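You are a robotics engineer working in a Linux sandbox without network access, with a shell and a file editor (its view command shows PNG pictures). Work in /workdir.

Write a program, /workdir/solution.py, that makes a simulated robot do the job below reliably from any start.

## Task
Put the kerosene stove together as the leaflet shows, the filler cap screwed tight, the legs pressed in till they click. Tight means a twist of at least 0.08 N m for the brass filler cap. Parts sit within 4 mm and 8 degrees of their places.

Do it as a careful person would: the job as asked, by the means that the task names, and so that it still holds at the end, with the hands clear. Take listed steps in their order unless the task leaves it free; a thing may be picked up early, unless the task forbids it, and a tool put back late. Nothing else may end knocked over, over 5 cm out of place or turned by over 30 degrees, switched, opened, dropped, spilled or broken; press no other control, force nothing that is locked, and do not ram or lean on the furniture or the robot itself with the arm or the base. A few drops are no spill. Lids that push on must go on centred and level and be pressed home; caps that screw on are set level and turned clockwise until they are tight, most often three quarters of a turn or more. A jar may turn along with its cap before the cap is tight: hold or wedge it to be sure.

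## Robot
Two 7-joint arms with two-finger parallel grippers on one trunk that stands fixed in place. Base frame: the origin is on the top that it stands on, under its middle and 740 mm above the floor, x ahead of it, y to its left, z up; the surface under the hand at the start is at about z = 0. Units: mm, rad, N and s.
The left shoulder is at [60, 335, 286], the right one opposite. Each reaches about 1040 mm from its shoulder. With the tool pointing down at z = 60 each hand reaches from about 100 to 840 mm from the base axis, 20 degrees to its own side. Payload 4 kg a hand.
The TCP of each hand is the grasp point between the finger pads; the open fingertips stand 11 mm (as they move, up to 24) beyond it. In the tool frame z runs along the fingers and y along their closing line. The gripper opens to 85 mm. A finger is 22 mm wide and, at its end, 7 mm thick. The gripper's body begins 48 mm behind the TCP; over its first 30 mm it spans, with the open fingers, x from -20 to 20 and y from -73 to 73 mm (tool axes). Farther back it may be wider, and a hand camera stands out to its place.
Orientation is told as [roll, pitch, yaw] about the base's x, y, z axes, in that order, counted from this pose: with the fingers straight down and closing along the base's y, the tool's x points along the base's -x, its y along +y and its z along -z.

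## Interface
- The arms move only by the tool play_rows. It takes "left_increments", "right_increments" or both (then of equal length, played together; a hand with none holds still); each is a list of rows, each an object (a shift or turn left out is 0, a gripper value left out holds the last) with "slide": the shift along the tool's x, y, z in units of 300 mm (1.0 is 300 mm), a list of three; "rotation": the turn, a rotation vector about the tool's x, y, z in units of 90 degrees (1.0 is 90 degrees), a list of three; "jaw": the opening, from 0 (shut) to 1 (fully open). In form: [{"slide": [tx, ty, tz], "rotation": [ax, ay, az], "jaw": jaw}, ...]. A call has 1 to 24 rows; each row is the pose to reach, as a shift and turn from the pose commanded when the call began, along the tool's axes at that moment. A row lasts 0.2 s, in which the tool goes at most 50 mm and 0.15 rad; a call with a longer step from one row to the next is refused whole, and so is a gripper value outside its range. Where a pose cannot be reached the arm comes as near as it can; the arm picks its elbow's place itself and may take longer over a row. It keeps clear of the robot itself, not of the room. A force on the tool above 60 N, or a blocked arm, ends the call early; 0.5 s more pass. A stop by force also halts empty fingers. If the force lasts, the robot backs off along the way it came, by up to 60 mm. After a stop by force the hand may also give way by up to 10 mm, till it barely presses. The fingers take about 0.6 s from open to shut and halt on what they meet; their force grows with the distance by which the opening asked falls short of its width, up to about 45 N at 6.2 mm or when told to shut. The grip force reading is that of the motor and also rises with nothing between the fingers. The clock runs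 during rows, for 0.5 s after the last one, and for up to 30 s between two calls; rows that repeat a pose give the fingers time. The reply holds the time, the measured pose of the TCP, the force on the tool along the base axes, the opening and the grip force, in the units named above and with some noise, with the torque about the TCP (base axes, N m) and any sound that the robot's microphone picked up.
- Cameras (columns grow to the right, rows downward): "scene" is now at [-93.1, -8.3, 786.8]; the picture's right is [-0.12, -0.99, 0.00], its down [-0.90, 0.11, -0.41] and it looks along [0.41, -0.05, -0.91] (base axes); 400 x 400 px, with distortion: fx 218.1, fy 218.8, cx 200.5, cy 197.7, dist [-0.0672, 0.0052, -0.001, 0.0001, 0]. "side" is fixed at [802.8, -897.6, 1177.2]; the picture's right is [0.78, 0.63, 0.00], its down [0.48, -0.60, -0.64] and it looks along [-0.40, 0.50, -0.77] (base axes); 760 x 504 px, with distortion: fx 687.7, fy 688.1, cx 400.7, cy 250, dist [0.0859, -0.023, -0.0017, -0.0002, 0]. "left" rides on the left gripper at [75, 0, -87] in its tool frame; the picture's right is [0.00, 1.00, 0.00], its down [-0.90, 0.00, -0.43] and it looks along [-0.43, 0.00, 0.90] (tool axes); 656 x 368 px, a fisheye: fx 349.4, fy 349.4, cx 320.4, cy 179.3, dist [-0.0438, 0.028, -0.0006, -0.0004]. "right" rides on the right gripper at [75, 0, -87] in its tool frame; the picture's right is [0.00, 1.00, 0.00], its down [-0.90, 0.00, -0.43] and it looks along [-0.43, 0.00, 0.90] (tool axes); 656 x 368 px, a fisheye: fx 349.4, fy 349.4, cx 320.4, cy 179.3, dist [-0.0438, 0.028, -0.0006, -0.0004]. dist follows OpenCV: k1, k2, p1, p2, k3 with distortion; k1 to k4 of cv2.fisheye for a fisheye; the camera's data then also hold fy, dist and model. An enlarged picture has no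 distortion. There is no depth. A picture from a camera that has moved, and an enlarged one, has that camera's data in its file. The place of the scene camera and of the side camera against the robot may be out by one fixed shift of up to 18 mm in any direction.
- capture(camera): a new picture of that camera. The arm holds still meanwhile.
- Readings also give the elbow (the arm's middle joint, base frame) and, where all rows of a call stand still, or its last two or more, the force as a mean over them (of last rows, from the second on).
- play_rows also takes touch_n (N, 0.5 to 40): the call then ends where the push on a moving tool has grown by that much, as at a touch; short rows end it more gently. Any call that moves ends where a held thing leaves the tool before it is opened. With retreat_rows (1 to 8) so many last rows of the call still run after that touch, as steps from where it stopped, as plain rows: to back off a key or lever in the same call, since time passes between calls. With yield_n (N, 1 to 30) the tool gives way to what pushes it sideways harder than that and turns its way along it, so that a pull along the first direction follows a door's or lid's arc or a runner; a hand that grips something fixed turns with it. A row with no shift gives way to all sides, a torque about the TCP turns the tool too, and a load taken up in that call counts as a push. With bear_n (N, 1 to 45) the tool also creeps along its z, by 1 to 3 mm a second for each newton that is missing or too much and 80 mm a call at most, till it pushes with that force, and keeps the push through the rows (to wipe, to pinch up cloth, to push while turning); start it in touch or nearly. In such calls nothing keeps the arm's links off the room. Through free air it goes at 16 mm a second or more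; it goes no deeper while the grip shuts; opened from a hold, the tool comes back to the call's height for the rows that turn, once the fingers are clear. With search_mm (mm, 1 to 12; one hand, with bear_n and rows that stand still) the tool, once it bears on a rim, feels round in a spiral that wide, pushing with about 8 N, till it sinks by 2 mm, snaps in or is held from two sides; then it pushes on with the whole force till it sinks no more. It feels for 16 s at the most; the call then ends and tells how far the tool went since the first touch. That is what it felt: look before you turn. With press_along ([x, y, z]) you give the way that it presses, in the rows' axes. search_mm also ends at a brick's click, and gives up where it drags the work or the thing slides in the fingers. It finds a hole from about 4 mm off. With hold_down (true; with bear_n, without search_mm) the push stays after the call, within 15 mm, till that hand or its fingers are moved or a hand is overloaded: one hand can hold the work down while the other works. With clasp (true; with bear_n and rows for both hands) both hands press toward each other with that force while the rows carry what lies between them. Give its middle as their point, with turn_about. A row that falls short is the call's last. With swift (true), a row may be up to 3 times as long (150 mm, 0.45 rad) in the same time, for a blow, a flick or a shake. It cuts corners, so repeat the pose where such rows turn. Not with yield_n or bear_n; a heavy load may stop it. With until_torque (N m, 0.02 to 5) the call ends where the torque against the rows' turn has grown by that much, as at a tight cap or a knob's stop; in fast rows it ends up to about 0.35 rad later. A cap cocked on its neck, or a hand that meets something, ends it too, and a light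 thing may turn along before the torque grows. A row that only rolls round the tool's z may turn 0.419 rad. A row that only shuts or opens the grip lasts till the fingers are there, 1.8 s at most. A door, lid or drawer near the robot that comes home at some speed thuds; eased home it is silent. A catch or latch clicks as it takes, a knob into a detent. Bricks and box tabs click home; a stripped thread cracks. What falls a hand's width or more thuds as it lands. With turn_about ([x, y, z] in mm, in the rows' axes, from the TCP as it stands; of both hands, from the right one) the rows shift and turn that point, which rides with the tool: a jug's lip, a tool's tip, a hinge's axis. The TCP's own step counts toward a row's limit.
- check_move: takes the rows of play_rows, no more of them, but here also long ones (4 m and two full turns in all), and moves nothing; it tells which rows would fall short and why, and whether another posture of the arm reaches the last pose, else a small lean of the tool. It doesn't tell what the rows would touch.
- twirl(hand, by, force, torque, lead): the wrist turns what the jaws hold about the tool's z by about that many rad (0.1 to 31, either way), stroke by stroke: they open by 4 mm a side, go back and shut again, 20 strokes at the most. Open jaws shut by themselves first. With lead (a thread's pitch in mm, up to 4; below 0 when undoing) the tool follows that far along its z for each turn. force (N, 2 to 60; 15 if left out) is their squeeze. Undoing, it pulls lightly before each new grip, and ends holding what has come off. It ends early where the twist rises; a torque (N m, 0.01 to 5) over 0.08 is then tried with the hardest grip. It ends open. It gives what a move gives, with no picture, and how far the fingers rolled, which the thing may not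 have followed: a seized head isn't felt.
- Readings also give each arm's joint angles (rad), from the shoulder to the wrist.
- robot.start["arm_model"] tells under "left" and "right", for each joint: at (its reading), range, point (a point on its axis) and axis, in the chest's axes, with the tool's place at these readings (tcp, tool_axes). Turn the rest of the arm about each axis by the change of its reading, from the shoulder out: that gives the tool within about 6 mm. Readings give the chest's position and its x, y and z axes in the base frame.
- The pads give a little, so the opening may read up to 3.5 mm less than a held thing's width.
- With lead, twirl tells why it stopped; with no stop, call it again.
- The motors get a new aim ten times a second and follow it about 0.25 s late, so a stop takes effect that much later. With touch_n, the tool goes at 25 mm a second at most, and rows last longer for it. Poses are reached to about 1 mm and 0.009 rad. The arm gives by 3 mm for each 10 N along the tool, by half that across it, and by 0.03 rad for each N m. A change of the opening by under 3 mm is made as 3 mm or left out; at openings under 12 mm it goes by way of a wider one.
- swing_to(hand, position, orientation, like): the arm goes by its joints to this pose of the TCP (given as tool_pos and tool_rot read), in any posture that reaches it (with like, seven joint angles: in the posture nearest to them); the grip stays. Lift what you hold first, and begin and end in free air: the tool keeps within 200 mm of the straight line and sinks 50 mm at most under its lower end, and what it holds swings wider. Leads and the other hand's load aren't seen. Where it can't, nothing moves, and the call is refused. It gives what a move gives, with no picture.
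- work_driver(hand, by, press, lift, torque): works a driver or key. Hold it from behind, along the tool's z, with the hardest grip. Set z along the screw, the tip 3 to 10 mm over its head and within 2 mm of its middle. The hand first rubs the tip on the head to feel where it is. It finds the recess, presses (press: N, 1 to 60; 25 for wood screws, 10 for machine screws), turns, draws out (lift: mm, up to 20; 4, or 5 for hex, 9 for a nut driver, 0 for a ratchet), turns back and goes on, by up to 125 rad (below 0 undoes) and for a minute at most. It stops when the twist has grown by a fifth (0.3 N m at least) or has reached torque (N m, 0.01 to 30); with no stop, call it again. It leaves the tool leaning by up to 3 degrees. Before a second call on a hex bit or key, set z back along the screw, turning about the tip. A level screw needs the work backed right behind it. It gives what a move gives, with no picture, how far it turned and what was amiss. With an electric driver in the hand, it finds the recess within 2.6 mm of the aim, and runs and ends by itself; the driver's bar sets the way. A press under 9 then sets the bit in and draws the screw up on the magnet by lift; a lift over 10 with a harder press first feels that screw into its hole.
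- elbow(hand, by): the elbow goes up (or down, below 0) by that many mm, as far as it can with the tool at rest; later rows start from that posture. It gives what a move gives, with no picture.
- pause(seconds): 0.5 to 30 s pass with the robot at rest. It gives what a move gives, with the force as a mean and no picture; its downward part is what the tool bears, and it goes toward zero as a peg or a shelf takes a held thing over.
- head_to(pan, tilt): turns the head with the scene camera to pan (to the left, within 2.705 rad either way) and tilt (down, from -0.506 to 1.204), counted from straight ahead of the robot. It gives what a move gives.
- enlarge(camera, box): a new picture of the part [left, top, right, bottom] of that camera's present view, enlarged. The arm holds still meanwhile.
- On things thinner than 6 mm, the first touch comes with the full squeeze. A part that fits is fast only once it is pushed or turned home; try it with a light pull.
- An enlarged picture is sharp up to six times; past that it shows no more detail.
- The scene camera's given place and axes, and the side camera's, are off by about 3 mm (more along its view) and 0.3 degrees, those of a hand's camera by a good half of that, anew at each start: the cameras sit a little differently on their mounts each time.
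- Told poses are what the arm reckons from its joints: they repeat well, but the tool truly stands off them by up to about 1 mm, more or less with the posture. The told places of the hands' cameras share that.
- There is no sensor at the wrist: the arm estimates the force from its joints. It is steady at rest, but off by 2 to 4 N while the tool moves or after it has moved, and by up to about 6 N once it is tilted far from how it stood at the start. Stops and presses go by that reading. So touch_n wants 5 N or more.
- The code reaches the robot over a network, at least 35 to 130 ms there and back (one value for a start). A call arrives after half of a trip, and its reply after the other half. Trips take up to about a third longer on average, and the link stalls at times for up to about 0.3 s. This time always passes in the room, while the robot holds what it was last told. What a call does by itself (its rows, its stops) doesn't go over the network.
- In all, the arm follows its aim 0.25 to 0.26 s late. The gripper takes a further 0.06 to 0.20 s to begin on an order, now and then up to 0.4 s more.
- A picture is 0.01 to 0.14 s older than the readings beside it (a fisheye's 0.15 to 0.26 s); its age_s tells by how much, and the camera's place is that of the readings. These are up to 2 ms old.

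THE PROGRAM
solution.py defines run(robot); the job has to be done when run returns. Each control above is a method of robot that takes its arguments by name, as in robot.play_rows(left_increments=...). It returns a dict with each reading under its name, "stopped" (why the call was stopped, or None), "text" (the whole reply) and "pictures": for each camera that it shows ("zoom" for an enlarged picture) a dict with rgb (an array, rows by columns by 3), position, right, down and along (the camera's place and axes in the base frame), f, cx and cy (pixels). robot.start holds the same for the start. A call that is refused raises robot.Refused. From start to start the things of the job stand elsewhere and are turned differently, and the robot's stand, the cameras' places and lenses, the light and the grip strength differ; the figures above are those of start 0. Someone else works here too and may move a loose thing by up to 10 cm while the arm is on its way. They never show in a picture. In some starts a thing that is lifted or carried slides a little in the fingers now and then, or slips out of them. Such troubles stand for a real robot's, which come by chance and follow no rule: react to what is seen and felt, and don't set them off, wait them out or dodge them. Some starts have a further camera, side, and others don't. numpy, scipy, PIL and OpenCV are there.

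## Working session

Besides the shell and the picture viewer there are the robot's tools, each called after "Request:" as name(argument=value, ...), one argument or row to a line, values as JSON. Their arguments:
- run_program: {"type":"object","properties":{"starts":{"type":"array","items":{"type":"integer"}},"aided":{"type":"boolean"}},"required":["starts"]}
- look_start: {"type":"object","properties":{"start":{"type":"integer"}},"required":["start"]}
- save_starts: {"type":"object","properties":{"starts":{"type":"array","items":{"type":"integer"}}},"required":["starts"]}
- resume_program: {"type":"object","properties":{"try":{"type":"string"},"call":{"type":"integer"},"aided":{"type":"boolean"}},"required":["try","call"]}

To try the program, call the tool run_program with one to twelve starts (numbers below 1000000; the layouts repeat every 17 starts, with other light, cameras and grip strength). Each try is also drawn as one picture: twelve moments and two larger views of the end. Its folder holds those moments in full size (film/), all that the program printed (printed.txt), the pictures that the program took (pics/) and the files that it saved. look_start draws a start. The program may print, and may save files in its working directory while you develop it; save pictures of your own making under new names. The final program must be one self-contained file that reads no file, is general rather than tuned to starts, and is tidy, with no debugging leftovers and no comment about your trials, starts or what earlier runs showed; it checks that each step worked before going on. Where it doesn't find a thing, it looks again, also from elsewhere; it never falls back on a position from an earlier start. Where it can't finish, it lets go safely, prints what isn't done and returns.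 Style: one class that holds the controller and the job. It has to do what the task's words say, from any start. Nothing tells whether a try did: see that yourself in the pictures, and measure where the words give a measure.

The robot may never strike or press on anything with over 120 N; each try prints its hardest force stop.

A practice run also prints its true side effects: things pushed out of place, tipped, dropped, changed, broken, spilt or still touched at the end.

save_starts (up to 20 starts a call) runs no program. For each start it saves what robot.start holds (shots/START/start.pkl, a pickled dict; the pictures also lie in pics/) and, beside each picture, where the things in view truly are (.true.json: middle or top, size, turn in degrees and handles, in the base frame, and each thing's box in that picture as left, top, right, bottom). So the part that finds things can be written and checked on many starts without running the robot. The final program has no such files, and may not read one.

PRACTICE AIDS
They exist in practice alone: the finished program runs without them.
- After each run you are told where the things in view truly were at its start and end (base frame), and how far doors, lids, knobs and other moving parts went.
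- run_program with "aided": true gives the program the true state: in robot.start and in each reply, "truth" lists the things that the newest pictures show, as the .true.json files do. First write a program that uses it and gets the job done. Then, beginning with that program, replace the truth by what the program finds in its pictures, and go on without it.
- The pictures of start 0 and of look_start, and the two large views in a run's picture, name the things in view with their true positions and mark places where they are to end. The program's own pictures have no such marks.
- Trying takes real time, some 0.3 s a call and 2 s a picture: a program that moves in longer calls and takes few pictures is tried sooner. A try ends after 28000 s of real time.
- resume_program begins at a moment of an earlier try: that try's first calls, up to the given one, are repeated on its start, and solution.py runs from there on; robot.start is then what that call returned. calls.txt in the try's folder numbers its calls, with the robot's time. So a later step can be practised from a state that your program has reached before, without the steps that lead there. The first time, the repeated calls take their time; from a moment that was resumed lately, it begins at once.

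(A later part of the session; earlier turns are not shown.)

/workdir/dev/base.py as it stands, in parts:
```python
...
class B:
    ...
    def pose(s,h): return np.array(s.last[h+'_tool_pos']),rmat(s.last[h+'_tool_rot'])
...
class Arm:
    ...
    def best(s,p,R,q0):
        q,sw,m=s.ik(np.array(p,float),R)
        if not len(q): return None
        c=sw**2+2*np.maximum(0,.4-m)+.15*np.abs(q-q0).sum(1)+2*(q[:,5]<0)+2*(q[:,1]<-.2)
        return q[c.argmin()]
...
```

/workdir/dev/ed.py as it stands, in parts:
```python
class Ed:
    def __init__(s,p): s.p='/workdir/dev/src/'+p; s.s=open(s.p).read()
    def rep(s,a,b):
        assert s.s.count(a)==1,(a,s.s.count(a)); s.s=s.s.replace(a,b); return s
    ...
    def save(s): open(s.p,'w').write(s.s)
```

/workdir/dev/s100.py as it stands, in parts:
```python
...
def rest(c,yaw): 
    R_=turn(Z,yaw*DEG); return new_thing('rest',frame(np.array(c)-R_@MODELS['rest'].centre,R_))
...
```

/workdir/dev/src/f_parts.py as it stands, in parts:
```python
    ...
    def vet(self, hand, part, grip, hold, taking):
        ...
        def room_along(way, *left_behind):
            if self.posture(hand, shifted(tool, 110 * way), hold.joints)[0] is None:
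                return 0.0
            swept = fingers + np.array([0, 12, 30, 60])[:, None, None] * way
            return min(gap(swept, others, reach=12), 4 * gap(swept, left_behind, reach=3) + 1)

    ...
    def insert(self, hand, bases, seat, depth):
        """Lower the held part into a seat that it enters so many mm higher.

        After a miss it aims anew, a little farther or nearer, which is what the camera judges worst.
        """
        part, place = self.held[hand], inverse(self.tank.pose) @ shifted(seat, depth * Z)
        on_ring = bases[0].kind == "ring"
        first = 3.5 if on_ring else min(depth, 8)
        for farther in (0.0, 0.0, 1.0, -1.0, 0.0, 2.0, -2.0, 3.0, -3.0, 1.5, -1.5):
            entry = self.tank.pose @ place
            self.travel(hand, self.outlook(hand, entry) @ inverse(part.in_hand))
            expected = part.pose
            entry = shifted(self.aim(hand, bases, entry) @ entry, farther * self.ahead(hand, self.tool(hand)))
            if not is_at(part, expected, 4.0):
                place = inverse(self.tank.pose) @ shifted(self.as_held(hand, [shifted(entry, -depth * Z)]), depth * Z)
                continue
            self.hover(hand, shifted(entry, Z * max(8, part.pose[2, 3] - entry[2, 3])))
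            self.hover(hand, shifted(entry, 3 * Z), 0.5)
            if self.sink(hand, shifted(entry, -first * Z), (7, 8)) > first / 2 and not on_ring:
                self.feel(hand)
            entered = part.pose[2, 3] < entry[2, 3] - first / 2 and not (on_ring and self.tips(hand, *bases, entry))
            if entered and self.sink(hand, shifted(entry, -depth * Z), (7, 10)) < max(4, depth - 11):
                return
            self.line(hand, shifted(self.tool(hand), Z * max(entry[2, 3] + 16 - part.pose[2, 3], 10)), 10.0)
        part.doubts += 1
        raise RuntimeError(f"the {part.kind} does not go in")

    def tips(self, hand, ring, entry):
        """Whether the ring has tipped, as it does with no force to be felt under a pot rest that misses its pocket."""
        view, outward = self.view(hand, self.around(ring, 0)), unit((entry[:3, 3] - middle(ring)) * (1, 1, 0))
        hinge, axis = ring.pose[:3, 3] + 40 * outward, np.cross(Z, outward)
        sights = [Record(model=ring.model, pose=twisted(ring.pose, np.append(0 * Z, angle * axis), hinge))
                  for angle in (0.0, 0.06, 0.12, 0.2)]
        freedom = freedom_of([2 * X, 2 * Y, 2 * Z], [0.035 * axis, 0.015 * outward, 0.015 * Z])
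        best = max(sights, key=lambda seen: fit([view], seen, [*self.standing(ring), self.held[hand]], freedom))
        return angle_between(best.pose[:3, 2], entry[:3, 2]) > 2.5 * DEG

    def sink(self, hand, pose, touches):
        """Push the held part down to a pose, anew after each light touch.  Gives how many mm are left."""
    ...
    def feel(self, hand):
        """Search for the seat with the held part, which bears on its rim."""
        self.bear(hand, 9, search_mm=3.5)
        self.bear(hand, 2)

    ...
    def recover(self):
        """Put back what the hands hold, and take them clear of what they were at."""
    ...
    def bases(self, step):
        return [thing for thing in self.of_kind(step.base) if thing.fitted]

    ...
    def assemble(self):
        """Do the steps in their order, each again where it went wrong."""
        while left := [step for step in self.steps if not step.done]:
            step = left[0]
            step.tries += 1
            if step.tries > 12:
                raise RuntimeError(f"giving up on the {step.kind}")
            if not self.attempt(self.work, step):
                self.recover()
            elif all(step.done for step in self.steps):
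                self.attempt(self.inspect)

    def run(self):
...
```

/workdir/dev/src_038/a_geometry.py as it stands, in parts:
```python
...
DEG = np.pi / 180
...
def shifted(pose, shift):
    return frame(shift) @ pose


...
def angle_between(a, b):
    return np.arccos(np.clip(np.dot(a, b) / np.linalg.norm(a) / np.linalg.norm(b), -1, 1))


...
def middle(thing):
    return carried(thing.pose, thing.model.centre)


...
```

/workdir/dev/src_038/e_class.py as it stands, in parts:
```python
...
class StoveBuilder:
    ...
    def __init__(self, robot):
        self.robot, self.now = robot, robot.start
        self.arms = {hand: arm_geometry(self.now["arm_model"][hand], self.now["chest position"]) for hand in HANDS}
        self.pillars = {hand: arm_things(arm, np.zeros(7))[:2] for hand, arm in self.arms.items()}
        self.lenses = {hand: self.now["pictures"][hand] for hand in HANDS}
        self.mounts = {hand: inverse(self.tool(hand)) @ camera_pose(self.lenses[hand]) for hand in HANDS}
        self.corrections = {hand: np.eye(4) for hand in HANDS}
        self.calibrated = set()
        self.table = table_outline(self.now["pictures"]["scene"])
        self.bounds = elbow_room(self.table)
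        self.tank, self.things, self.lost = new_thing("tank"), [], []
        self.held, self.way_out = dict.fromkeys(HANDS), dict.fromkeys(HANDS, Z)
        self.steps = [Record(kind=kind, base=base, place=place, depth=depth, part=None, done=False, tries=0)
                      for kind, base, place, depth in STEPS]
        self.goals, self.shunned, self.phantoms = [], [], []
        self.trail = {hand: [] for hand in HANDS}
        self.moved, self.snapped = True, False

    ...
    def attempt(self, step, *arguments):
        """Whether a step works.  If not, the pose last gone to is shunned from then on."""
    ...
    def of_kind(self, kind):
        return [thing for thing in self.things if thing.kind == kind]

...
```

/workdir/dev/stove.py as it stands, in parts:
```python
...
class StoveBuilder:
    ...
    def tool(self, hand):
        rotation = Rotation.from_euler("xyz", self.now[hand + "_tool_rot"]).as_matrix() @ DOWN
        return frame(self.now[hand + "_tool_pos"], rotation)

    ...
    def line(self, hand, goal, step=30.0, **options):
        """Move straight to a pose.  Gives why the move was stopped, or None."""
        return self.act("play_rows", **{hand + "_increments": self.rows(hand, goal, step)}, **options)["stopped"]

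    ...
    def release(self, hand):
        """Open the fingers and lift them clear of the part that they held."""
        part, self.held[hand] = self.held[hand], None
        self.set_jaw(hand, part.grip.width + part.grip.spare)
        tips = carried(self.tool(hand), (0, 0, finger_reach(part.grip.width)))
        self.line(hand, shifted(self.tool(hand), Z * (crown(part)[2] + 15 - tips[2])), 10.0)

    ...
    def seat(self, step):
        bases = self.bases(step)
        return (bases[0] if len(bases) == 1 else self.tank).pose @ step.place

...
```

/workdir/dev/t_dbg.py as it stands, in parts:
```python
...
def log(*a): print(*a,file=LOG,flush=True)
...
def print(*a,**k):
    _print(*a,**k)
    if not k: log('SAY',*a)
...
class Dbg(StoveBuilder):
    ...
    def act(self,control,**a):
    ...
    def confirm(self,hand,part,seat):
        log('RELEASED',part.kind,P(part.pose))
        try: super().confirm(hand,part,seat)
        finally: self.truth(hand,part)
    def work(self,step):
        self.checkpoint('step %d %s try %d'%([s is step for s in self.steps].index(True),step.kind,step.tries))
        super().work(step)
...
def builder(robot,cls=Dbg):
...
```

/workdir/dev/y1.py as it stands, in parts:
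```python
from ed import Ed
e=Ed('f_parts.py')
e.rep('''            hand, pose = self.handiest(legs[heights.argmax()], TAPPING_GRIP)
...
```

```bash
cd /workdir/runs; sed -n "120,196p" 043_start100/log.txt | cut -c1-200; grep -n "STEPS" -A14 ../dev/src/*.py | sed -n 1,30p
```

```text
  #69 1111.3 swing r [241.3, -384.2, 282.2] [-0.002, 0.524, 0.332] F [-0.7, 2.3, 1.3] w 19.1  [0.969, 0.202, 1.166, 1.979, 0.086, 1.531, -2.601] 
  #70 1113.1 play_ r [242.6, -383.8, 131.6] [-0.002, 0.525, 0.33] F [-1.5, 0.0, 0.4] w 19.1   
  view 13 right zoom 3.0
  fit rest [13] s=0.62 at [ 177.43 -406.18   -0.02] moved [ 2.43  0.82 -0.02] [ 0.    0.   -0.05]
  #73 1115.7 play_ r [205.2, -396.6, 60.5] [-0.002, 0.525, 0.332] F [-1.0, 1.5, -2.3] w 19.1   
  view 14 right zoom 2.0
  fit rest [13, 14] s=0.64 at [ 177.29 -406.31    1.17] moved [-0.14 -0.14  1.19] [0.   0.   0.05]
  #76 1119.1 play_ r [192.6, -400.4, 38.9] [-0.002, 0.524, 0.331] F [-1.9, 2.5, -0.2] w 19.1 {'touch_n': 9}  
  #77 1120.5 play_ r [192.6, -400.3, 38.9] [0.0, 0.524, 0.331] F [-2.0, 2.6, -0.3] w 9.2   
  #78 1122.8 play_ r [192.5, -400.6, 84.0] [0.0, 0.524, 0.331] F [-1.2, 1.3, -0.8] w 9.2 {'touch_n': 20}  
  #79 1125.5 play_ r [192.8, -399.7, 263.8] [0.0, 0.524, 0.331] F [-2.1, 1.3, 0.1] w 9.2   
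  #80 1129.6 swing r [328.4, -255.9, 254.6] [-0.016, 0.443, 1.719] F [-1.9, 1.3, -1.3] w 9.2  [0.717, 0.127, 0.026, 2.011, 0.401, 1.255, -2.285] 
  #81 1132.2 swing r [251.6, 28.6, 264.4] [0.001, 0.527, -3.128] F [-1.8, 0.7, -1.3] w 9.2  [1.435, 0.218, -0.038, 1.902, 0.623, 1.051, -1.784] 
  #82 1133.6 play_ r [251.8, 26.6, 243.0] [0.001, 0.527, -3.128] F [-2.3, -0.2, 0.1] w 9.2 {'touch_n': 14}  
  #83 1134.7 pause r [251.8, 26.6, 243.5] [0.0, 0.527, -3.129] F [-2.2, -0.2, 0.1] w 9.2   
  view 15 right zoom 1.9
  fit rest [15] s=0.44 at [268.22  27.84 204.51] moved [-0.12  1.02 -1.31] [ 0.23 -0.03 -0.  ]
  fit rest [15] s=0.43 at [264.14  27.78 203.96] moved [-1.61  1.   -0.35] [ 0.33  0.58 -0.  ]
  fit rest [15] s=0.54 at [270.98  27.94 203.82] moved [ 0.05  1.09 -3.51] [-0.25  0.46  0.  ]
  fit ring [15] s=0.58 at [292.36  29.01 176.61] moved [-0.97  0.66  0.61] [-0.16 -0.37 -0.29]
INJECT 0 4.5
  #85 1138.4 play_ r [207.5, 28.1, 243.0] [0.0, 0.536, -3.136] F [0.1, 0.7, 0.3] w 9.2 {'touch_n': 14}  
  #86 1139.3 play_ r [208.3, 26.9, 233.7] [0.0, 0.536, -3.138] F [-1.0, 0.5, -0.3] w 9.2 {'touch_n': 14}  
  #87 1140.1 play_ r [208.5, 27.8, 234.0] [0.0, 0.536, -3.138] F [-1.0, 0.1, -0.5] w 9.2 {'touch_n': 14}  
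  #88 1140.8 play_ r [208.5, 27.7, 233.9] [0.0, 0.536, -3.138] F [-1.0, 0.2, -0.6] w 9.2 {'touch_n': 14}  
  #89 1141.6 play_ r [207.5, 27.8, 233.7] [0.0, 0.536, -3.138] F [-0.3, 0.4, -0.6] w 9.2 {'touch_n': 14}  
  #90 1143.9 play_ r [206.6, 27.7, 228.0] [0.002, 0.536, -3.136] F [-1.2, -0.7, 4.0] w 9.2 {'touch_n': 7}  
  #91 1145.0 pause r [206.7, 27.7, 228.0] [0.0, 0.536, -3.136] F [-1.1, -0.4, 3.7] w 9.2   
  view 16 right zoom 1.4
  fit ring [16] s=0.59 at [292.58  29.35 178.24] moved [0.27 0.32 2.24] [-0.24 -3.13 -0.2 ]
  fit ring [16] s=0.59 at [292.58  29.35 178.24] moved [ 0.35  0.32 -0.16] [-0.24  0.29 -0.21]
  fit ring [16] s=0.59 at [292.58  29.34 178.24] moved [ 0.56  0.31 -2.55] [-0.24  3.71 -0.2 ]
  fit ring [16] s=0.31 at [292.44  29.01 182.47] moved [ 0.93 -0.01 -1.48] [ 0.07  2.54 -0.53]
TIPS True [([292.0, 29.0, 186.0], 3)]
  #94 1147.8 play_ r [207.4, 26.9, 244.8] [0.0, 0.536, -3.138] F [-2.3, 0.7, -1.3] w 9.2   
  #95 1149.2 swing r [248.7, 27.5, 246.3] [-0.011, 0.529, 3.141] F [-1.0, 1.6, -0.6] w 9.2  [1.436, 0.239, -0.049, 1.946, 0.653, 1.004, -1.854] 
  #96 1150.2 pause r [248.2, 27.6, 246.2] [-0.009, 0.529, -3.142] F [-1.1, 1.8, -0.5] w 8.7   
  view 17 right zoom 1.9
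  fit rest [17] s=0.62 at [266.83  28.93 205.98] moved [ 2.01  0.97 -2.57] [0.   1.39 0.01]
  fit rest [17] s=0.43 at [263.61  28.9  206.33] moved [ 1.38  0.93 -0.71] [0.18 0.51 0.  ]
  fit rest [17] s=0.55 at [267.83  28.95 208.38] moved [ 0.42  0.98 -1.68] [ 0.24 -0.12 -0.  ]
  fit rest [17] s=0.59 at [267.09  28.98 205.84] moved [-0.39 -0.11 -0.73] [0.4  0.41 0.  ]
  fit ring [17] s=0.57 at [292.45  29.34 176.39] moved [0.15 0.31 0.39] [-0.43 -0.09 -0.13]
INJECT 2 0
  #98 1153.8 play_ r [212.5, 26.3, 244.9] [0.011, 0.551, -3.131] F [-1.6, 0.9, -0.2] w 8.7 {'touch_n': 14}  
  #99 1154.8 play_ r [212.8, 26.1, 234.5] [0.011, 0.551, -3.131] F [-0.7, 0.4, 0.1] w 8.7 {'touch_n': 14}  
  #100 1155.5 play_ r [212.8, 27.2, 233.9] [0.011, 0.551, -3.131] F [-1.5, -0.4, -0.6] w 8.7 {'touch_n': 14}  
  #101 1156.3 play_ r [212.7, 27.0, 234.4] [0.011, 0.551, -3.133] F [-1.8, -0.1, -0.3] w 8.7 {'touch_n': 14}  
  #102 1158.6 play_ r [212.3, 26.5, 229.0] [0.011, 0.553, -3.131] F [-1.8, -0.9, 4.5] w 8.7 {'touch_n': 7}  
  #103 1159.6 pause r [212.3, 26.5, 229.0] [0.011, 0.553, -3.131] F [-1.8, -0.8, 4.5] w 8.7   
  view 18 right zoom 1.4
  fit ring [18] s=0.59 at [292.69  29.22 177.18] moved [ 0.25 -0.18  1.18] [ 0.09 -1.78  0.1 ]
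  fit ring [18] s=0.59 at [292.69  29.21 177.19] moved [ 0.32 -0.19 -1.21] [0.   1.64 0.11]
  fit ring [18] s=0.60 at [292.67  29.22 177.19] moved [ 0.52 -0.17 -3.6 ] [-0.13  4.9   0.1 ]
  fit ring [18] s=0.27 at [292.86  29.31 183.71] moved [ 1.22 -0.07 -0.24] [-0.24  1.79 -0.03]
TIPS False [([292.0, 29.0, 185.0], 1)]
  #106 1163.5 play_ r [211.7, 27.7, 228.7] [0.009, 0.556, -3.133] F [0.7, 1.5, 6.3] w 9.2 {'touch_n': 7}  stopped in row 7 (right hand): the force on the tool changed by as much as was asked; the comm
  #107 1165.9 play_ r [209.0, 27.6, 223.3] [0.007, 0.551, -3.133] F [-6.3, 0.4, 11.0] w 9.2 {'touch_n': 10}  
  #108 1168.2 play_ r [208.4, 28.5, 224.5] [0.009, 0.551, -3.133] F [-2.0, 1.2, -0.9] w 19.1   
  #109 1169.3 play_ r [212.4, 26.3, 246.0] [0.007, 0.551, -3.135] F [-1.9, 1.2, -1.2] w 19.1   
RELEASED rest [218.01  28.34 183.46] [   0.25   -0.52 -179.68]
  view 19 right zoom 1.3
  fit ring [19] s=0.61 at [292.67  29.55 175.91] moved [ 0.23  0.15 -0.09] [ 0.14 -0.25  0.82]
  view 20 right zoom 2.1
  fit None [20] s=0.33 at [292.87  29.1  107.54] moved [ 0.43 -0.3   1.54] [0.   0.   0.45]
  fit rest [20] s=0.39 at [234.53  28.55 181.85] moved [ 2.29 -0.62 -0.15] [-0.39 -0.41 -0.  ]
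  #113 1174.5 play_ r [212.2, 26.5, 276.2] [0.007, 0.551, -3.135] F [-1.7, 0.5, 0.2] w 19.1   
  #114 1177.4 swing r [390.7, -189.2, 322.4] [-0.066, 0.293, 1.885] F [-1.1, 1.4, 0.2] w 19.1  [0.7, 0.133, 0.051, 1.712, 0.3, 1.342, -1.97] 
  #115 1180.6 swing r [388.3, -423.8, 391.2] [0.0, -0.005, 0.789] F [-1.3, 1.2, -0.2] w 19.1  [-0.248, 0.063, 0.042, 1.525, -0.007, 1.552, -2.063] 
  #116 1183.6 swing l [399.6, 222.7, 362.6] [0.112, -0.14, 1.302] F [-1.4, -1.4, 1.2] w 53.1  [0.442, 0.195, 0.044, 1.477, 0.113, 1.6, 1.429] 
  #117 1186.6 swing l [209.9, -9.7, 336.6] [0.002, -0.352, 1.049] F [0.6, -2.8, 0.6] w 53.1  [1.34, 0.325, -0.01, 1.429, 0.239, 1.649, 0.73] 
  view 21 left zoom 3.1
  fit None [21] s=0.37 at [292.93  28.59 106.78] moved [ 0.49 -0.81  0.78] [0.   0.   0.71]
  fit rest [21] s=0.09 at [231.04  26.75 180.68] moved [-1.2  -2.42 -1.32] [ 0.65 -0.27 -0.  ]
TRUTH [('iron pot rest', [264.0, 14.0, 170.0], 9.0, 90)] mine [232.24  29.17 197.  ]
SAY the rest does not sit in its place
CHECKPOINT 120 step 15 rest try 2 clock 1187.6
../dev/src/a_geometry.py:341:STEPS = ([("cap", "tank", frame(NECK - 6 * Z), 6)]
../dev/src/a_geometry.py-342-         + [("wick", "tank", frame(seat), 39) for seat in WICK_SEATS]
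../dev/src/a_geometry.py-343-         + [("narrow tube", "tank", frame(TRAY_FLOOR * Z), 8), ("spreader", "narrow tube", frame(73 * Z), 7),
../dev/src/a_geometry.py-344-            ("wide tube", "tank", frame(TRAY_FLOOR * Z), 8)]
../dev/src/a_geometry.py-345-         + [("leg", "tank", frame(seat), 12) for seat in LEG_SEATS]
../dev/src/a_geometry.py-346-         + [("ring", "leg", frame(176 * Z), 12)]
../dev/src/a_geometry.py-347-         + [("rest", "ring", pocket, 9) for pocket in POCKETS])
../dev/src/a_geometry.py-348-
../dev/src/a_geometry.py-349-MAST = Record(kind="mast", pose=frame(), model=shape(
../dev/src/a_geometry.py-350-    [tube(0, 52, 0, 85), box((-115, 75), 30, (85, 125)),
../dev/src/a_geometry.py-351-     solid([(-22, 105), (22, 105), (-128, 800), (-172, 800)], half=22)]))
../dev/src/a_geometry.py-352-
../dev/src/a_geometry.py-353-HAND_BODY = [box((-42, 42), 21, (-100, -48), yaw=np.pi / 2), tube(0, 39, -200, -100),
../dev/src/a_geometry.py-354-             box((-56, -31), 18, (-120, -82)), box((37, 100), 15, (-125, -80)), box((30, 81), 46, (-168, -135))]
../dev/src/a_geometry.py-355-
--
../dev/src/e_class.py:21:                      for kind, base, place, depth in STEPS]
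../dev/src/e_class.py-22-        self.goals, self.shunned, self.phantoms = [], [], []
../dev/src/e_class.py-23-        self.trail = {hand: [] for hand in HANDS}
../dev/src/e_class.py-24-        self.moved, self.snapped = True, False
../dev/src/e_class.py-25-
../dev/src/e_class.py-26-    # ------------------------------------------------------------ readings and moves
../dev/src/e_class.py-27-
../dev/src/e_class.py-28-    def act(self, control, **arguments):
../dev/src/e_class.py-29-        """Call a control that moves something, keep its readings, and see that no load has slipped out."""
../dev/src/e_class.py-30-        self.now = getattr(self.robot, control)(**arguments)
../dev/src/e_class.py-31-        self.moved = control != "pause"
../dev/src/e_class.py-32-        self.snapped |= "snap" in self.now["text"]
../dev/src/e_class.py-33-        for hand, part in self.held.items():
../dev/src/e_class.py-34-            if part:
```

```bash
cd /workdir/runs; ls -d 034* 036* | head -30; python3 - <<'E'
import glob,re
for f in sorted(glob.glob('/workdir/runs/03[46]*/log.txt'))+glob.glob('/workdir/runs/041*/log.txt'):
    L=open(f).read().split('\n')
    for i,l in enumerate(L):
        if l.startswith('RELEASED rest'):
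            out=[]
            for m in L[i-12:i]:
                g=re.match(r"\s+#\d+ \S+ play_ . \[(.*?)\] \[(.*?)\] F \[(.*?)\] w (\S+) (\{.*?\})?(.*)",m)
                if g: out.append((float(g[1].split(',')[2]),[float(x) for x in g[3].split(',')],g[5] or '', 'STOP' if 'stopped' in g[6] else ''))
            k=[j for j,o in enumerate(out) if "'touch_n': 7" in o[2]]
            if not k: print(f[14:26],'?'); continue
            j=k[0]; z0=out[j-1][0]; F0=out[j-1][1]
            print(f[14:26],' | '.join('%.1f F%s %s'%(z0-o[0],[round(a-b) for a,b in zip(o[1],F0)],o[3]) for o in out[j:-2]))
E
```

```text
034_start29
034_start31
034_start33
034_start34
034_start35
034_start36
034_start37
034_start38
036_start42
036_start45
036_start57
036_start59
036_start60
036_start61
036_start62
036_start64
034_start29/ 11.5 F[-1, 2, 0] 
034_start29/ 12.4 F[0, -1, 0] 
034_start29/ 12.2 F[-2, -2, -1] 
034_start31/ 11.9 F[0, 0, 4] 
034_start31/ 11.9 F[0, 2, 1] 
034_start31/ 12.1 F[-1, -1, 2] 
034_start33/ 3.1 F[0, 0, 1] STOP | 12.2 F[1, 0, 1] 
034_start33/ 11.9 F[-1, 1, 0] 
034_start33/ 11.7 F[0, -2, 0] 
034_start34/ 11.0 F[2, -1, 2] 
034_start34/ 4.6 F[0, 0, 0] STOP | 11.6 F[-3, 0, 0] 
034_start34/ 11.2 F[-1, 0, 5] 
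034_start35/ 11.9 F[2, 0, 1] 
034_start35/ 11.5 F[-1, 1, -1] 
034_start35/ 12.3 F[0, 0, 0] 
034_start36/ 12.3 F[0, 0, -1] 
034_start36/ 12.2 F[-2, 0, 2] 
034_start36/ 12.2 F[1, 1, 3] 
034_start37/ 12.2 F[-1, -1, 1] 
034_start37/ 3.5 F[-1, 1, 0] STOP | 11.7 F[0, 0, 0] 
034_start37/ 3.9 F[0, 2, -1] STOP | 12.2 F[1, 0, 2] 
034_start38/ 11.9 F[0, 1, 0] 
034_start38/ 11.8 F[0, 0, 2] 
034_start38/ 13.7 F[0, -1, 1] 
036_start42/ 11.8 F[-1, 0, 0] 
036_start42/ 12.2 F[0, 0, 0] 
036_start42/ 11.4 F[0, 1, 0] 
036_start45/ 11.8 F[0, 2, 1] 
036_start45/ 3.8 F[0, -3, 2] STOP | 11.9 F[0, -2, 3] 
036_start45/ 12.0 F[1, -2, 1] 
036_start57/ 11.0 F[0, 0, 0] 
036_start57/ 12.2 F[0, -2, 0] 
036_start57/ 11.5 F[0, -1, 0] 
036_start59/ 12.0 F[0, 0, -1] 
036_start59/ 11.7 F[0, 0, 0] 
036_start59/ 11.6 F[0, -1, 2] 
036_start60/ 11.9 F[-2, -1, 1] 
036_start60/ 13.1 F[1, 1, 2] 
036_start60/ 13.1 F[-2, 0, 2] 
036_start61/ 12.2 F[0, -1, 0] 
036_start61/ 11.8 F[-1, 1, 2] 
036_start61/ 3.6 F[0, 0, 1] STOP | 12.4 F[0, -1, 2] 
036_start62/ 10.6 F[0, 2, 2] 
036_start62/ 11.1 F[0, -1, 0] 
036_start62/ 12.9 F[-1, 0, 1] 
036_start64/ 10.7 F[-2, -1, 2] 
036_start64/ 11.7 F[0, 0, -1] 
036_start64/ 11.4 F[1, 0, -2] 
041_start64/ 26.9 F[-1, 2, 0]  | 28.8 F[-1, 2, 3] STOP | 29.9 F[0, 2, 10] 
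041_start64/ 25.4 F[-1, 0, 0] STOP | 30.3 F[1, 2, -1]  | 34.2 F[-1, 2, 3] 
041_start64/ 7.0 F[-1, 2, 0]  | 11.4 F[-1, 2, 1] 
```

```bash
cd /workdir/runs; grep -n -E "stopped" 043_start100/log.txt | grep -v "as much as was asked" | cut -c1-260 | head; n=$(grep -n -E "stopped" 043_start100/log.txt | grep -v "as much as was asked" | head -1 | cut -d: -f1); sed -n "$((n-22)),$((n+6))p" 043_start100/log.txt | cut -c1-220; grep -n CHECKPOINT 043_start100/log.txt
```

```text
2129:  #1813 6699.7 play_ r [296.6, -66.7, 207.4] [0.119, -0.801, 2.089] F [-0.9, 3.2, 4.0] w 18.4   stops so far: 1, the hardest at 63 N | stopped in row 3 (right hand): the force on the tool passed its limit at 63 N (the readings are from after the stop); th
2130:SAY the right hand was stopped: stopped in row 3 (right hand): the force on the tool passed its limit at 63 N (the readings are from after the stop); the commanded pose is now the measured one
  #1790 6632.1 play_ r [-0.1, -538.5, 327.7] [0.004, 0.345, 2.091] F [-2.8, 0.3, -1.4] w 21.2   
  #1791 6635.3 swing r [127.9, -586.0, 390.4] [0.0, -0.002, 3.139] F [-1.8, 0.4, -1.7] w 21.2  [-1.304, -0.119, 0.009, 1.7, 0.002, 1.559, 1.312] 
  #1792 6638.5 swing l [574.6, 410.6, 340.6] [-0.057, 0.328, 1.554] F [2.8, 0.4, 2.6] w 23.9  [-0.353, 0.539, -0.003, 1.075, -0.325, 1.59, 1.93] 
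  #1793 6640.9 swing l [754.7, 259.1, 173.5] [0.0, 0.698, 1.567] F [3.8, -0.4, 2.6] w 23.9  [-0.185, 1.208, -0.007, 0.442, -0.679, 1.628, 1.765] 
  view 440 left zoom 1.7
  #1796 6645.4 swing l [690.0, 242.2, 173.2] [-0.004, 0.696, 2.091] F [3.9, 0.4, 1.4] w 23.9  [-0.15, 0.74, 0.014, 1.464, -0.901, 0.883, 1.785] 
  view 441 left zoom 1.9
  #1799 6652.5 swing l [594.8, 172.0, 101.5] [0.007, 0.051, 2.866] F [2.6, -0.8, 1.7] w 23.9  [0.295, 0.749, 0.024, 1.445, -0.03, 0.897, 0.016] 
  #1800 6658.4 swing l [643.0, 66.4, 173.1] [-0.002, 0.7, -2.622] F [1.9, -0.2, 2.5] w 23.9  [0.714, 0.763, -0.014, 1.419, 0.887, 0.925, -1.789] 
  view 442 left zoom 1.8
  #1803 6663.1 swing l [552.4, 408.7, 290.9] [0.089, 0.41, -1.561] F [1.5, -0.5, 1.2] w 23.9  [0.117, 0.414, 0.038, 1.471, 0.426, 1.23, -1.784] 
  #1804 6665.4 swing l [354.7, 505.7, 390.5] [0.002, -0.004, -0.785] F [2.1, 1.3, 0.7] w 23.9  [-0.478, 0.066, 0.072, 1.524, -0.009, 1.552, -1.806] 
  #1805 6669.1 swing r [574.8, -527.5, 359.2] [0.067, 0.157, -2.611] F [-1.3, 1.5, -1.5] w 21.2  [-0.421, 0.473, -0.005, 1.087, -0.086, 1.436, 0.948] 
  #1806 6672.8 swing r [721.3, 70.2, 208.4] [-0.002, 0.347, -2.097] F [0.0, 1.8, -1.0] w 21.2  [0.468, 1.065, 0.005, 0.475, -0.199, 1.312, 0.602] 
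  view 443 right zoom 1.8
ANYWHERE rest [440, 441, 442, 443] merit 0.25 [756.84 185.23   9.14] axis [ 0.02 -0.01 -1.  ] 12.5s
PLAN rest [285.5  -79.1   65.34] 1 None 0.8s
PLAN rest [285.5  -79.1   65.34] 48 ('right', 20.0, 14, 122, 'tilts', 44, 0) 0.9s
  #1809 6689.9 play_ r [720.1, 71.6, 208.1] [-0.002, 0.347, -2.097] F [-0.9, 2.3, -0.7] w 17.9   
  #1810 6691.1 play_ r [719.9, 71.3, 238.1] [-0.002, 0.347, -2.097] F [-0.7, -0.2, -2.3] w 17.9   
  #1811 6695.3 swing r [380.4, -95.4, 376.2] [-0.002, -0.002, -3.136] F [-2.0, 0.5, -0.6] w 17.9  [0.654, 0.197, 0.035, 1.414, -0.009, 1.531, -0.614] 
  #1812 6698.1 swing r [295.6, -72.0, 238.7] [0.155, -0.764, 2.051] F [-2.9, 0.6, -1.4] w 17.9  [0.248, 0.386, 0.014, 1.944, -0.71, 1.307, -0.894] 
  #1813 6699.7 play_ r [296.6, -66.7, 207.4] [0.119, -0.801, 2.089] F [-0.9, 3.2, 4.0] w 18.4   stops so far: 1, the hardest at 63 N | stopped in row 3 (right hand): the force on the tool passed its limit at 63 N (the re
SAY the right hand was stopped: stopped in row 3 (right hand): the force on the tool passed its limit at 63 N (the readings are from after the stop); the commanded pose is now the measured one
  #1814 6701.2 play_ r [296.5, -66.2, 207.9] [0.115, -0.805, 2.095] F [-0.1, 2.7, 1.0] w 23.7   stops so far: 1, the hardest at 63 N
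  #1815 6704.2 play_ r [296.6, -67.4, 267.2] [0.12, -0.796, 2.091] F [-1.6, 0.5, -2.5] w 23.7 {'touch_n': 15}  stops so far: 1, the hardest at 63 N
CHECKPOINT 1815 step 16 rest try 8 clock 6704.2
PLAN rest [285.5  -79.1   65.34] 1 None 0.8s
PLAN rest [285.5  -79.1   65.34] 48 ('right', 22.5, 14, 122, 'tilts', 44, 0) 0.8s
116:CHECKPOINT 66 step 15 rest try 1 clock 1103.3
196:CHECKPOINT 120 step 15 rest try 2 clock 1187.6
375:CHECKPOINT 282 step 15 rest try 3 clock 1726.1
694:CHECKPOINT 507 step 16 rest try 1 clock 2407.0
707:CHECKPOINT 509 step 16 rest try 2 clock 2430.5
946:CHECKPOINT 724 step 16 rest try 3 clock 3113.3
1187:CHECKPOINT 942 step 16 rest try 4 clock 3852.1
1428:CHECKPOINT 1160 step 16 rest try 5 clock 4527.4
1657:CHECKPOINT 1373 step 16 rest try 6 clock 5240.9
1902:CHECKPOINT 1599 step 16 rest try 7 clock 5981.2
2133:CHECKPOINT 1815 step 16 rest try 8 clock 6704.2
2146:CHECKPOINT 1824 step 16 rest try 9 clock 6716.6
2386:CHECKPOINT 2038 step 16 rest try 10 clock 7432.7
2637:CHECKPOINT 2272 step 16 rest try 11 clock 8145.0
2866:CHECKPOINT 2484 step 16 rest try 12 clock 8795.8
```

```bash
cd /workdir/dev; cat > /tmp/e44.py <<'E'
import sys; sys.path.insert(0,'/workdir/dev')
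from ed import Ed
e=Ed('f_parts.py')
e.rep('''np.array([0, 12, 30, 60])[:, None, None]''','''np.array([0, 12, 30, 60, 85, 110])[:, None, None]''')
e.rep('''        on_ring = bases[0].kind == "ring"
        first = 3.5 if on_ring else min(depth, 8)
''','''        goes_in = self.enters_pocket if part.kind == "rest" else self.enters
''')
e.rep('''            if self.sink(hand, shifted(entry, -first * Z), (7, 8)) > first / 2 and not on_ring:
                self.feel(hand)
            entered = part.pose[2, 3] < entry[2, 3] - first / 2 and not (on_ring and self.tips(hand, *bases, entry))
            if entered and self.sink(hand, shifted(entry, -depth * Z), (7, 10)) < max(4, depth - 11):
                return
''','''            if goes_in(hand, entry, depth):
                return
''')
e.rep('''    def tips(self, hand, ring, entry):
        """Whether the ring has tipped, as it does with no force to be felt under a pot rest that misses its pocket."""
        view, outward''','''    def enters(self, hand, entry, depth):
        """Whether the held part goes so many mm down from where it enters its seat, if need be after feeling for it."""
        first = min(depth, 8)
        if self.sink(hand, shifted(entry, -first * Z), (7, 8)) > first / 2:
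            self.feel(hand)
        entered = self.held[hand].pose[2, 3] < entry[2, 3] - first / 2
        return entered and self.sink(hand, shifted(entry, -depth * Z), (7, 10)) < max(4, depth - 11)

    def enters_pocket(self, hand, entry, depth):
        """Whether the held pot rest goes into its pocket.  Under one that misses, the ring tips with little force."""
        return all(self.sink(hand, shifted(entry, -share * depth * Z), touches) < slack
                   and self.tilt(hand, *self.of_kind("ring"), entry) < most * DEG
                   for share, touches, slack, most in ((0.5, (7, 8), 2, 2), (1, (7, 10), 4, 7)))

    def tilt(self, hand, ring, entry):
        """The angle by which the ring is seen to have tipped under a pot rest."""
        view, outward''')
e.rep('''        return angle_between(best.pose[:3, 2], entry[:3, 2]) > 2.5 * DEG''','''        return angle_between(best.pose[:3, 2], entry[:3, 2])''')
e.rep('''            step = left[0]
            step.tries += 1
            if step.tries > 12:
                raise RuntimeError(f"giving up on the {step.kind}")
            if not self.attempt(self.work, step):
                self.recover()
            elif all(step.done for step in self.steps):
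                self.attempt(self.inspect)
''','''            step, began = left[0], self.now["clock"]
            if step.tries >= 12 or step.seconds > PATIENCE:
                raise RuntimeError(f"giving up on the {step.kind}")
            if not self.attempt(self.work, step):
                self.recover()
            elif all(step.done for step in self.steps):
                self.attempt(self.inspect)
            step.tries, step.seconds = step.tries + 1, step.seconds + self.now["clock"] - began
''')
e.save()
e=Ed('e_class.py')
e.rep('''        self.steps = [Record(kind=kind, base=base, place=place, depth=depth, part=None, done=False, tries=0)
''','''        self.steps = [Record(kind=kind, base=base, place=place, depth=depth, part=None, done=False, tries=0, seconds=0)
''')
e.save()
E
python3 /tmp/e44.py; grep -n -B3 -A3 "^SURE" src/*.py; sed -n 1,30p src/a_geometry.py; sed -n 336,348p src/a_geometry.py
```

```text
src/a_geometry.py-18-HANDS = ("left", "right")
src/a_geometry.py-19-OTHER = dict(zip(HANDS, HANDS[::-1]))
src/a_geometry.py-20-DEG = np.pi / 180
src/a_geometry.py:21:SURE = 0.2  # the merit from which a thing counts as found
src/a_geometry.py-22-FINEST = 0.22  # mm to a pixel; the models are no truer than that
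src/a_geometry.py-23-
src/a_geometry.py-24-
"""Put the kerosene stove together as its leaflet shows.

The parts are found by fitting models of their shapes to the pictures of the hand cameras.
Grasps and paths are planned against the same models.  Units are mm, rad and N.
"""
from functools import lru_cache
from itertools import islice
from types import SimpleNamespace as Record

import cv2
import numpy as np
from scipy.ndimage import map_coordinates, uniform_filter
from scipy.spatial import cKDTree
from scipy.spatial.transform import Rotation

X, Y, Z = np.eye(3)
DOWN = np.diag([-1.0, 1.0, -1.0])
HANDS = ("left", "right")
OTHER = dict(zip(HANDS, HANDS[::-1]))
DEG = np.pi / 180
SURE = 0.2  # the merit from which a thing counts as found
FINEST = 0.22  # mm to a pixel; the models are no truer than that


# ---------------------------------------------------------------- poses

def turn(axis, angle):
    """The rotation about an axis by an angle, or one for each of many angles."""
    angle = np.asarray(angle, float)
    matrices = Rotation.from_rotvec(angle.reshape(-1, 1) * axis).as_matrix()
STANCES = {kind: [resting(MODELS[kind], turn(Y, tilt * DEG)) for tilt in tilts] for kind, tilts in TILTS.items()}
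STANCES["rest"][3:3] = [resting(MODELS["rest"], turn(X, side * DEG)) for side in (90, -90)]
STANDING_UP = [kind for kind, tilts in TILTS.items() if tilts[0] == 0]

# The leaflet's steps: the part, what takes it, its place there, and how deep it goes in.
STEPS = ([("cap", "tank", frame(NECK - 6 * Z), 6)]
         + [("wick", "tank", frame(seat), 39) for seat in WICK_SEATS]
         + [("narrow tube", "tank", frame(TRAY_FLOOR * Z), 8), ("spreader", "narrow tube", frame(73 * Z), 7),
            ("wide tube", "tank", frame(TRAY_FLOOR * Z), 8)]
         + [("leg", "tank", frame(seat), 12) for seat in LEG_SEATS]
         + [("ring", "leg", frame(176 * Z), 12)]
         + [("rest", "ring", pocket, 9) for pocket in POCKETS])
```

```bash
cd /workdir/dev; sed -i 's|^FINEST = .*|&\nPATIENCE = 1800  # seconds after which a step is not tried anew|' src/a_geometry.py; ./build.sh; python3 s100b.py | tail -3
cat > t_tip.py <<'E'

class Tip(Dbg):
    def truths(self,hand):
        c=self.robot.capture(camera=hand); self.calls+=1; p=self.held[hand]
        ts=c.get('truth',[]); r=sorted([t for t in ts if 'rest' in t['name']],key=lambda t:np.linalg.norm(np.array(t['centre'])-middle(p)))[:1]
        return [(t['centre'],t['tilt']) for t in [t for t in ts if 'ring' in t['name']]+r]
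    def tilt(self,hand,ring,entry):
        r=super().tilt(hand,ring,entry)
        log('TILT %.1f'%(r/DEG),self.truths(hand)); return r
    def enters_pocket(self,hand,entry,depth):
        r=super().enters_pocket(hand,entry,depth)
        log('POCKET',r,'left %.1f'%(self.held[hand].pose[2,3]-entry[2,3]+depth),self.truths(hand)); return r
    def aim(self,hand,bases,entry):
        change=super().aim(hand,bases,entry)
        if self.offs:
            a,b=self.offs.pop(0); log('INJECT',a,b); return shifted(change,a*entry[:3,1]+b*entry[:3,0])
        return change
    def insert(self,hand,bases,seat,depth):
        for off in [(2,0),(-2,0),(1.3,0),(0,3),(0,-3),(-3,0)][self.k::2 if self.k else 1]:
            self.offs=[off]
            super().insert(hand,bases,seat,depth); log('IN after',off)
            self.line(hand,shifted(self.tool(hand),25*Z),10.0)
        super().insert(hand,bases,seat,depth)
        self.k=0
def run(robot):
    b=builder(robot,Tip)
    try:
        for s in b.steps: s.seconds=0
        step=b.steps[14]; part=b.held['right']; ring=b.of_kind('ring')[0]; entry=shifted(b.seat(step),9*Z); b.k=1
        b.act('pause',seconds=0.5)
        b.line('right',shifted(b.tool('right'),27*Z),3.0)
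        b.insert('right',[ring],b.seat(step),9); b.release('right'); b.confirm('right',part,b.seat(step))
        step.part=part; part.fitted=True; step.done=True
        for step in b.steps[15:]:
            while not step.done: b.work(step)
    except Exception: log(traceback.format_exc())
    log('END cpu',time.process_time(),'clock',b.now['clock'])
E
./build.sh t_dbg.py t_state.py t_tip.py
```

```text
   s 0.66 [326.57  86.54 194.09] moved [ 0.34  1.69 -1.22] [ 0.27 -0.02 -0.  ]
   s 0.23 [323.35  80.88 194.5 ] moved [-0.04  1.02  0.94] [0.01 0.5  0.  ]
True
```

Request:
resume_program(
  try="038_start100",
  call=567,
  aided=true,
)

```text
start 100: the program ran to its end; ended at 1366 s after 276 calls; force stops 0; side effects: ker rest is still touched; picture: runs/044_start100/film.png
truly, at the start (base frame, mm): stiff wick middle [203.0, 285.0, 33.0], turned -124.0 degrees; stiff wick middle [236.0, 263.0, 33.0], turned -124.0 degrees; stiff wick middle [181.0, 252.0, 33.0], turned -124.0 degrees; stiff wick middle [214.0, 230.0, 33.0], turned -124.0 degrees; stiff wick middle [159.0, 219.0, 33.0], turned -124.0 degrees; stiff wick middle [192.0, 197.0, 33.0], turned -124.0 degrees; narrow flame tube middle [316.0, 305.0, 40.0], turned -118.0 degrees; brass flame spreader middle [271.0, 415.0, 13.0], turned -5.0 degrees; wide flame tube middle [480.0, 295.0, 44.0], turned 127.0 degrees; stove top ring middle [377.0, -207.0, 8.0], turned -90.0 degrees; iron pot rest middle [175.0, -407.0, 15.0], turned 19.0 degrees; iron pot rest middle [334.0, -419.0, 15.0], turned -72.0 degrees; iron pot rest middle [245.0, -390.0, 15.0], turned 180.0 degrees; brass filler cap middle [306.0, 488.0, 9.0], turned 125.0 degrees; stove leg middle [144.0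, -58.0, 74.0], turned -53.0 degrees; stove leg middle [172.0, -94.0, 74.0], turned -53.0 degrees
truly, at the end (base frame, mm): stiff wick middle [322.0, 12.0, 79.0], turned -150.0 degrees; stiff wick middle [262.0, 12.0, 79.0], turned -135.0 degrees; stiff wick middle [292.0, -5.0, 79.0], turned -150.0 degrees; stiff wick middle [293.0, 63.0, 79.0], turned -135.0 degrees; stiff wick middle [263.0, 46.0, 79.0], turned -135.0 degrees; stiff wick middle [322.0, 45.0, 79.0], turned -150.0 degrees; narrow flame tube middle [293.0, 28.0, 119.0], turned -133.0 degrees; brass flame spreader middle [293.0, 28.0, 165.0], turned -19.0 degrees; wide flame tube middle [293.0, 28.0, 123.0], turned 81.0 degrees; stove top ring middle [292.0, 29.0, 184.0], turned -91.0 degrees; iron pot rest middle [236.0, 27.0, 223.0], turned 180.0 degrees; iron pot rest middle [334.0, -419.0, 15.0], turned -72.0 degrees; iron pot rest middle [323.0, 80.0, 197.0], turned 59.0 degrees; brass filler cap middle [206.0, 29.0, 59.0], turned 37.0 degrees; stove leg middle [255.0, 94.0, 120.0], turned 90.0 degrees; stove leg middle [254.0, -36.0, 120.0], turned 119.0 degrees
```

```bash
cd /workdir/runs; grep -E "TILT|POCKET|INJECT|IN after|RELEASED|SAY|TRUTH|CHECKPOINT|Error|END" 044_start100/log.txt | cut -c1-200; tail -30 044_start100/log.txt | cut -c1-200
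```

```text
INJECT -2 0
POCKET False left 6.8 [([293.0, 29.0, 189.0], 7), ([324.0, 81.0, 204.0], 1)]
TILT 0.6 [([292.0, 28.0, 184.0], 0), ([322.0, 80.0, 200.0], 0)]
TILT 0.5 [([292.0, 28.0, 184.0], 0), ([322.0, 81.0, 197.0], 0)]
POCKET True left -0.0 [([292.0, 28.0, 184.0], 0), ([322.0, 81.0, 197.0], 0)]
IN after (-2, 0)
INJECT 0 3
TILT 0.4 [([292.0, 29.0, 184.0], 0), ([323.0, 82.0, 201.0], 1)]
TILT 0.4 [([292.0, 29.0, 184.0], 0), ([323.0, 82.0, 197.0], 1)]
POCKET True left -0.7 [([292.0, 29.0, 184.0], 0), ([323.0, 82.0, 197.0], 1)]
IN after (0, 3)
INJECT -3 0
POCKET False left 8.6 [([292.0, 29.0, 184.0], 0), ([325.0, 79.0, 206.0], 1)]
TILT 0.6 [([292.0, 29.0, 184.0], 0), ([322.0, 81.0, 201.0], 0)]
TILT 0.6 [([292.0, 29.0, 184.0], 0), ([323.0, 81.0, 197.0], 0)]
POCKET True left -0.1 [([292.0, 29.0, 184.0], 0), ([323.0, 81.0, 197.0], 0)]
IN after (-3, 0)
TILT 0.9 [([292.0, 28.0, 184.0], 0), ([322.0, 80.0, 201.0], 1)]
TILT 0.9 [([292.0, 28.0, 184.0], 0), ([322.0, 80.0, 198.0], 1)]
POCKET True left -0.1 [([292.0, 28.0, 184.0], 0), ([322.0, 80.0, 198.0], 1)]
RELEASED rest [328.59  90.26 181.93] [-0.29  0.93 59.53]
TRUTH [('iron pot rest', [322.0, 80.0, 197.0], 60.0, 0)] mine [323.46  81.06 197.  ]
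CHECKPOINT 98 step 15 rest try 0 clock 1137.4
INJECT 2 0
POCKET False left 8.0 [([292.0, 29.0, 184.0], 0), ([231.0, 27.0, 206.0], 1)]
TILT 0.2 [([292.0, 29.0, 184.0], 0), ([231.0, 29.0, 202.0], 1)]
TILT 0.3 [([292.0, 29.0, 184.0], 0), ([231.0, 29.0, 198.0], 1)]
POCKET True left -1.2 [([292.0, 29.0, 184.0], 0), ([231.0, 29.0, 198.0], 1)]
IN after (2, 0)
INJECT -2 0
TILT 0.2 [([292.0, 29.0, 184.0], 0), ([234.0, 29.0, 206.0], 2)]
POCKET False left 6.0 [([292.0, 29.0, 184.0], 0), ([233.0, 29.0, 206.0], 2)]
POCKET False left 8.3 [([292.0, 29.0, 184.0], 0), ([233.0, 28.0, 207.0], 1)]
POCKET False left 8.2 [([292.0, 29.0, 184.0], 0), ([232.0, 28.0, 207.0], 2)]
POCKET False left 8.2 [([292.0, 29.0, 184.0], 0), ([234.0, 27.0, 207.0], 2)]
POCKET False left 7.8 [([292.0, 29.0, 185.0], 2), ([233.0, 28.0, 206.0], 3)]
POCKET False left 6.6 [([292.0, 29.0, 186.0], 3), ([231.0, 27.0, 205.0], 3)]
TILT 3.4 [([292.0, 29.0, 186.0], 3), ([235.0, 28.0, 206.0], 4)]
POCKET False left 5.4 [([292.0, 29.0, 186.0], 3), ([235.0, 28.0, 206.0], 4)]
TILT 4.5 [([292.0, 29.0, 187.0], 4), ([230.0, 28.0, 205.0], 5)]
POCKET False left 5.1 [([292.0, 29.0, 187.0], 4), ([230.0, 28.0, 205.0], 5)]
POCKET False left 6.8 [([292.0, 29.0, 187.0], 5), ([235.0, 28.0, 205.0], 5)]
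TILT 4.5 [([292.0, 29.0, 187.0], 4), ([232.0, 28.0, 205.0], 4)]
POCKET False left 6.1 [([292.0, 29.0, 187.0], 4), ([232.0, 28.0, 205.0], 4)]
TILT 1.6 [([292.0, 29.0, 185.0], 1), ([235.0, 28.0, 207.0], 5)]
POCKET False left 6.2 [([292.0, 29.0, 186.0], 3), ([234.0, 28.0, 206.0], 5)]
    super().insert(hand,bases,seat,depth); log('IN after',off)
    raise RuntimeError(f"the {part.kind} does not go in")
RuntimeError: the rest does not go in
END cpu 62.803806654 clock 1366.1
  fit ring [38] s=0.60 at [292.72  29.26 177.08] moved [ 0.18 -0.16  1.08] [ 0.28 -1.69  0.08]
  fit ring [38] s=0.60 at [292.72  29.26 177.09] moved [ 0.25 -0.15 -1.31] [0.25 1.74 0.1 ]
  fit ring [38] s=0.60 at [292.73  29.26 177.06] moved [ 0.47 -0.15 -3.73] [0.2  5.09 0.1 ]
  fit ring [38] s=0.30 at [292.91  29.21 183.46] moved [ 1.16 -0.19 -0.48] [0.43 1.82 0.13]
TILT 1.6 [([292.0, 29.0, 185.0], 1), ([235.0, 28.0, 207.0], 5)]
  #273 1362.7 play_ r [214.2, 28.2, 227.7] [0.0, 0.613, -3.14] F [-1.2, 0.7, 4.3] w 9.2 {'touch_n': 7}  stopped in row 7 (right hand): the force on the tool changed by as much as was asked; the comman
  #274 1365.0 play_ r [213.4, 28.1, 226.9] [-0.003, 0.619, -3.142] F [-2.0, 1.2, 3.3] w 9.2 {'touch_n': 10}  stopped in row 9 (right hand): the force on the tool changed by as much as was asked; the c
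POCKET False left 6.2 [([292.0, 29.0, 186.0], 3), ([234.0, 28.0, 206.0], 5)]
  #276 1366.1 play_ r [215.3, 27.0, 243.8] [-0.005, 0.611, 3.133] F [-0.7, 1.7, 0.2] w 9.2   
Traceback (most recent call last):
  File "solution.py", line 2356, in run
    while not step.done: b.work(step)
                         ~~~~~~^^^^^^
  File "solution.py", line 2296, in work
    super().work(step)
    ~~~~~~~~~~~~^^^^^^
  File "solution.py", line 2182, in work
    step.part = self.install(step)
                ~~~~~~~~~~~~^^^^^^
  File "solution.py", line 2099, in install
    self.insert(plan.hand, self.bases(step), plan.put.pose, step.depth - (plan.put.pose - seat)[2, 3])
    ~~~~~~~~~~~^^^^^^^^^^^^^^^^^^^^^^^^^^^^^^^^^^^^^^^^^^^^^^^^^^^^^^^^^^^^^^^^^^^^^^^^^^^^^^^^^^^^^^^
  File "solution.py", line 2342, in insert
    super().insert(hand,bases,seat,depth); log('IN after',off)
    ~~~~~~~~~~~~~~^^^^^^^^^^^^^^^^^^^^^^^
  File "solution.py", line 1927, in insert
    raise RuntimeError(f"the {part.kind} does not go in")
RuntimeError: the rest does not go in

END cpu 62.803806654 clock 1366.1
```

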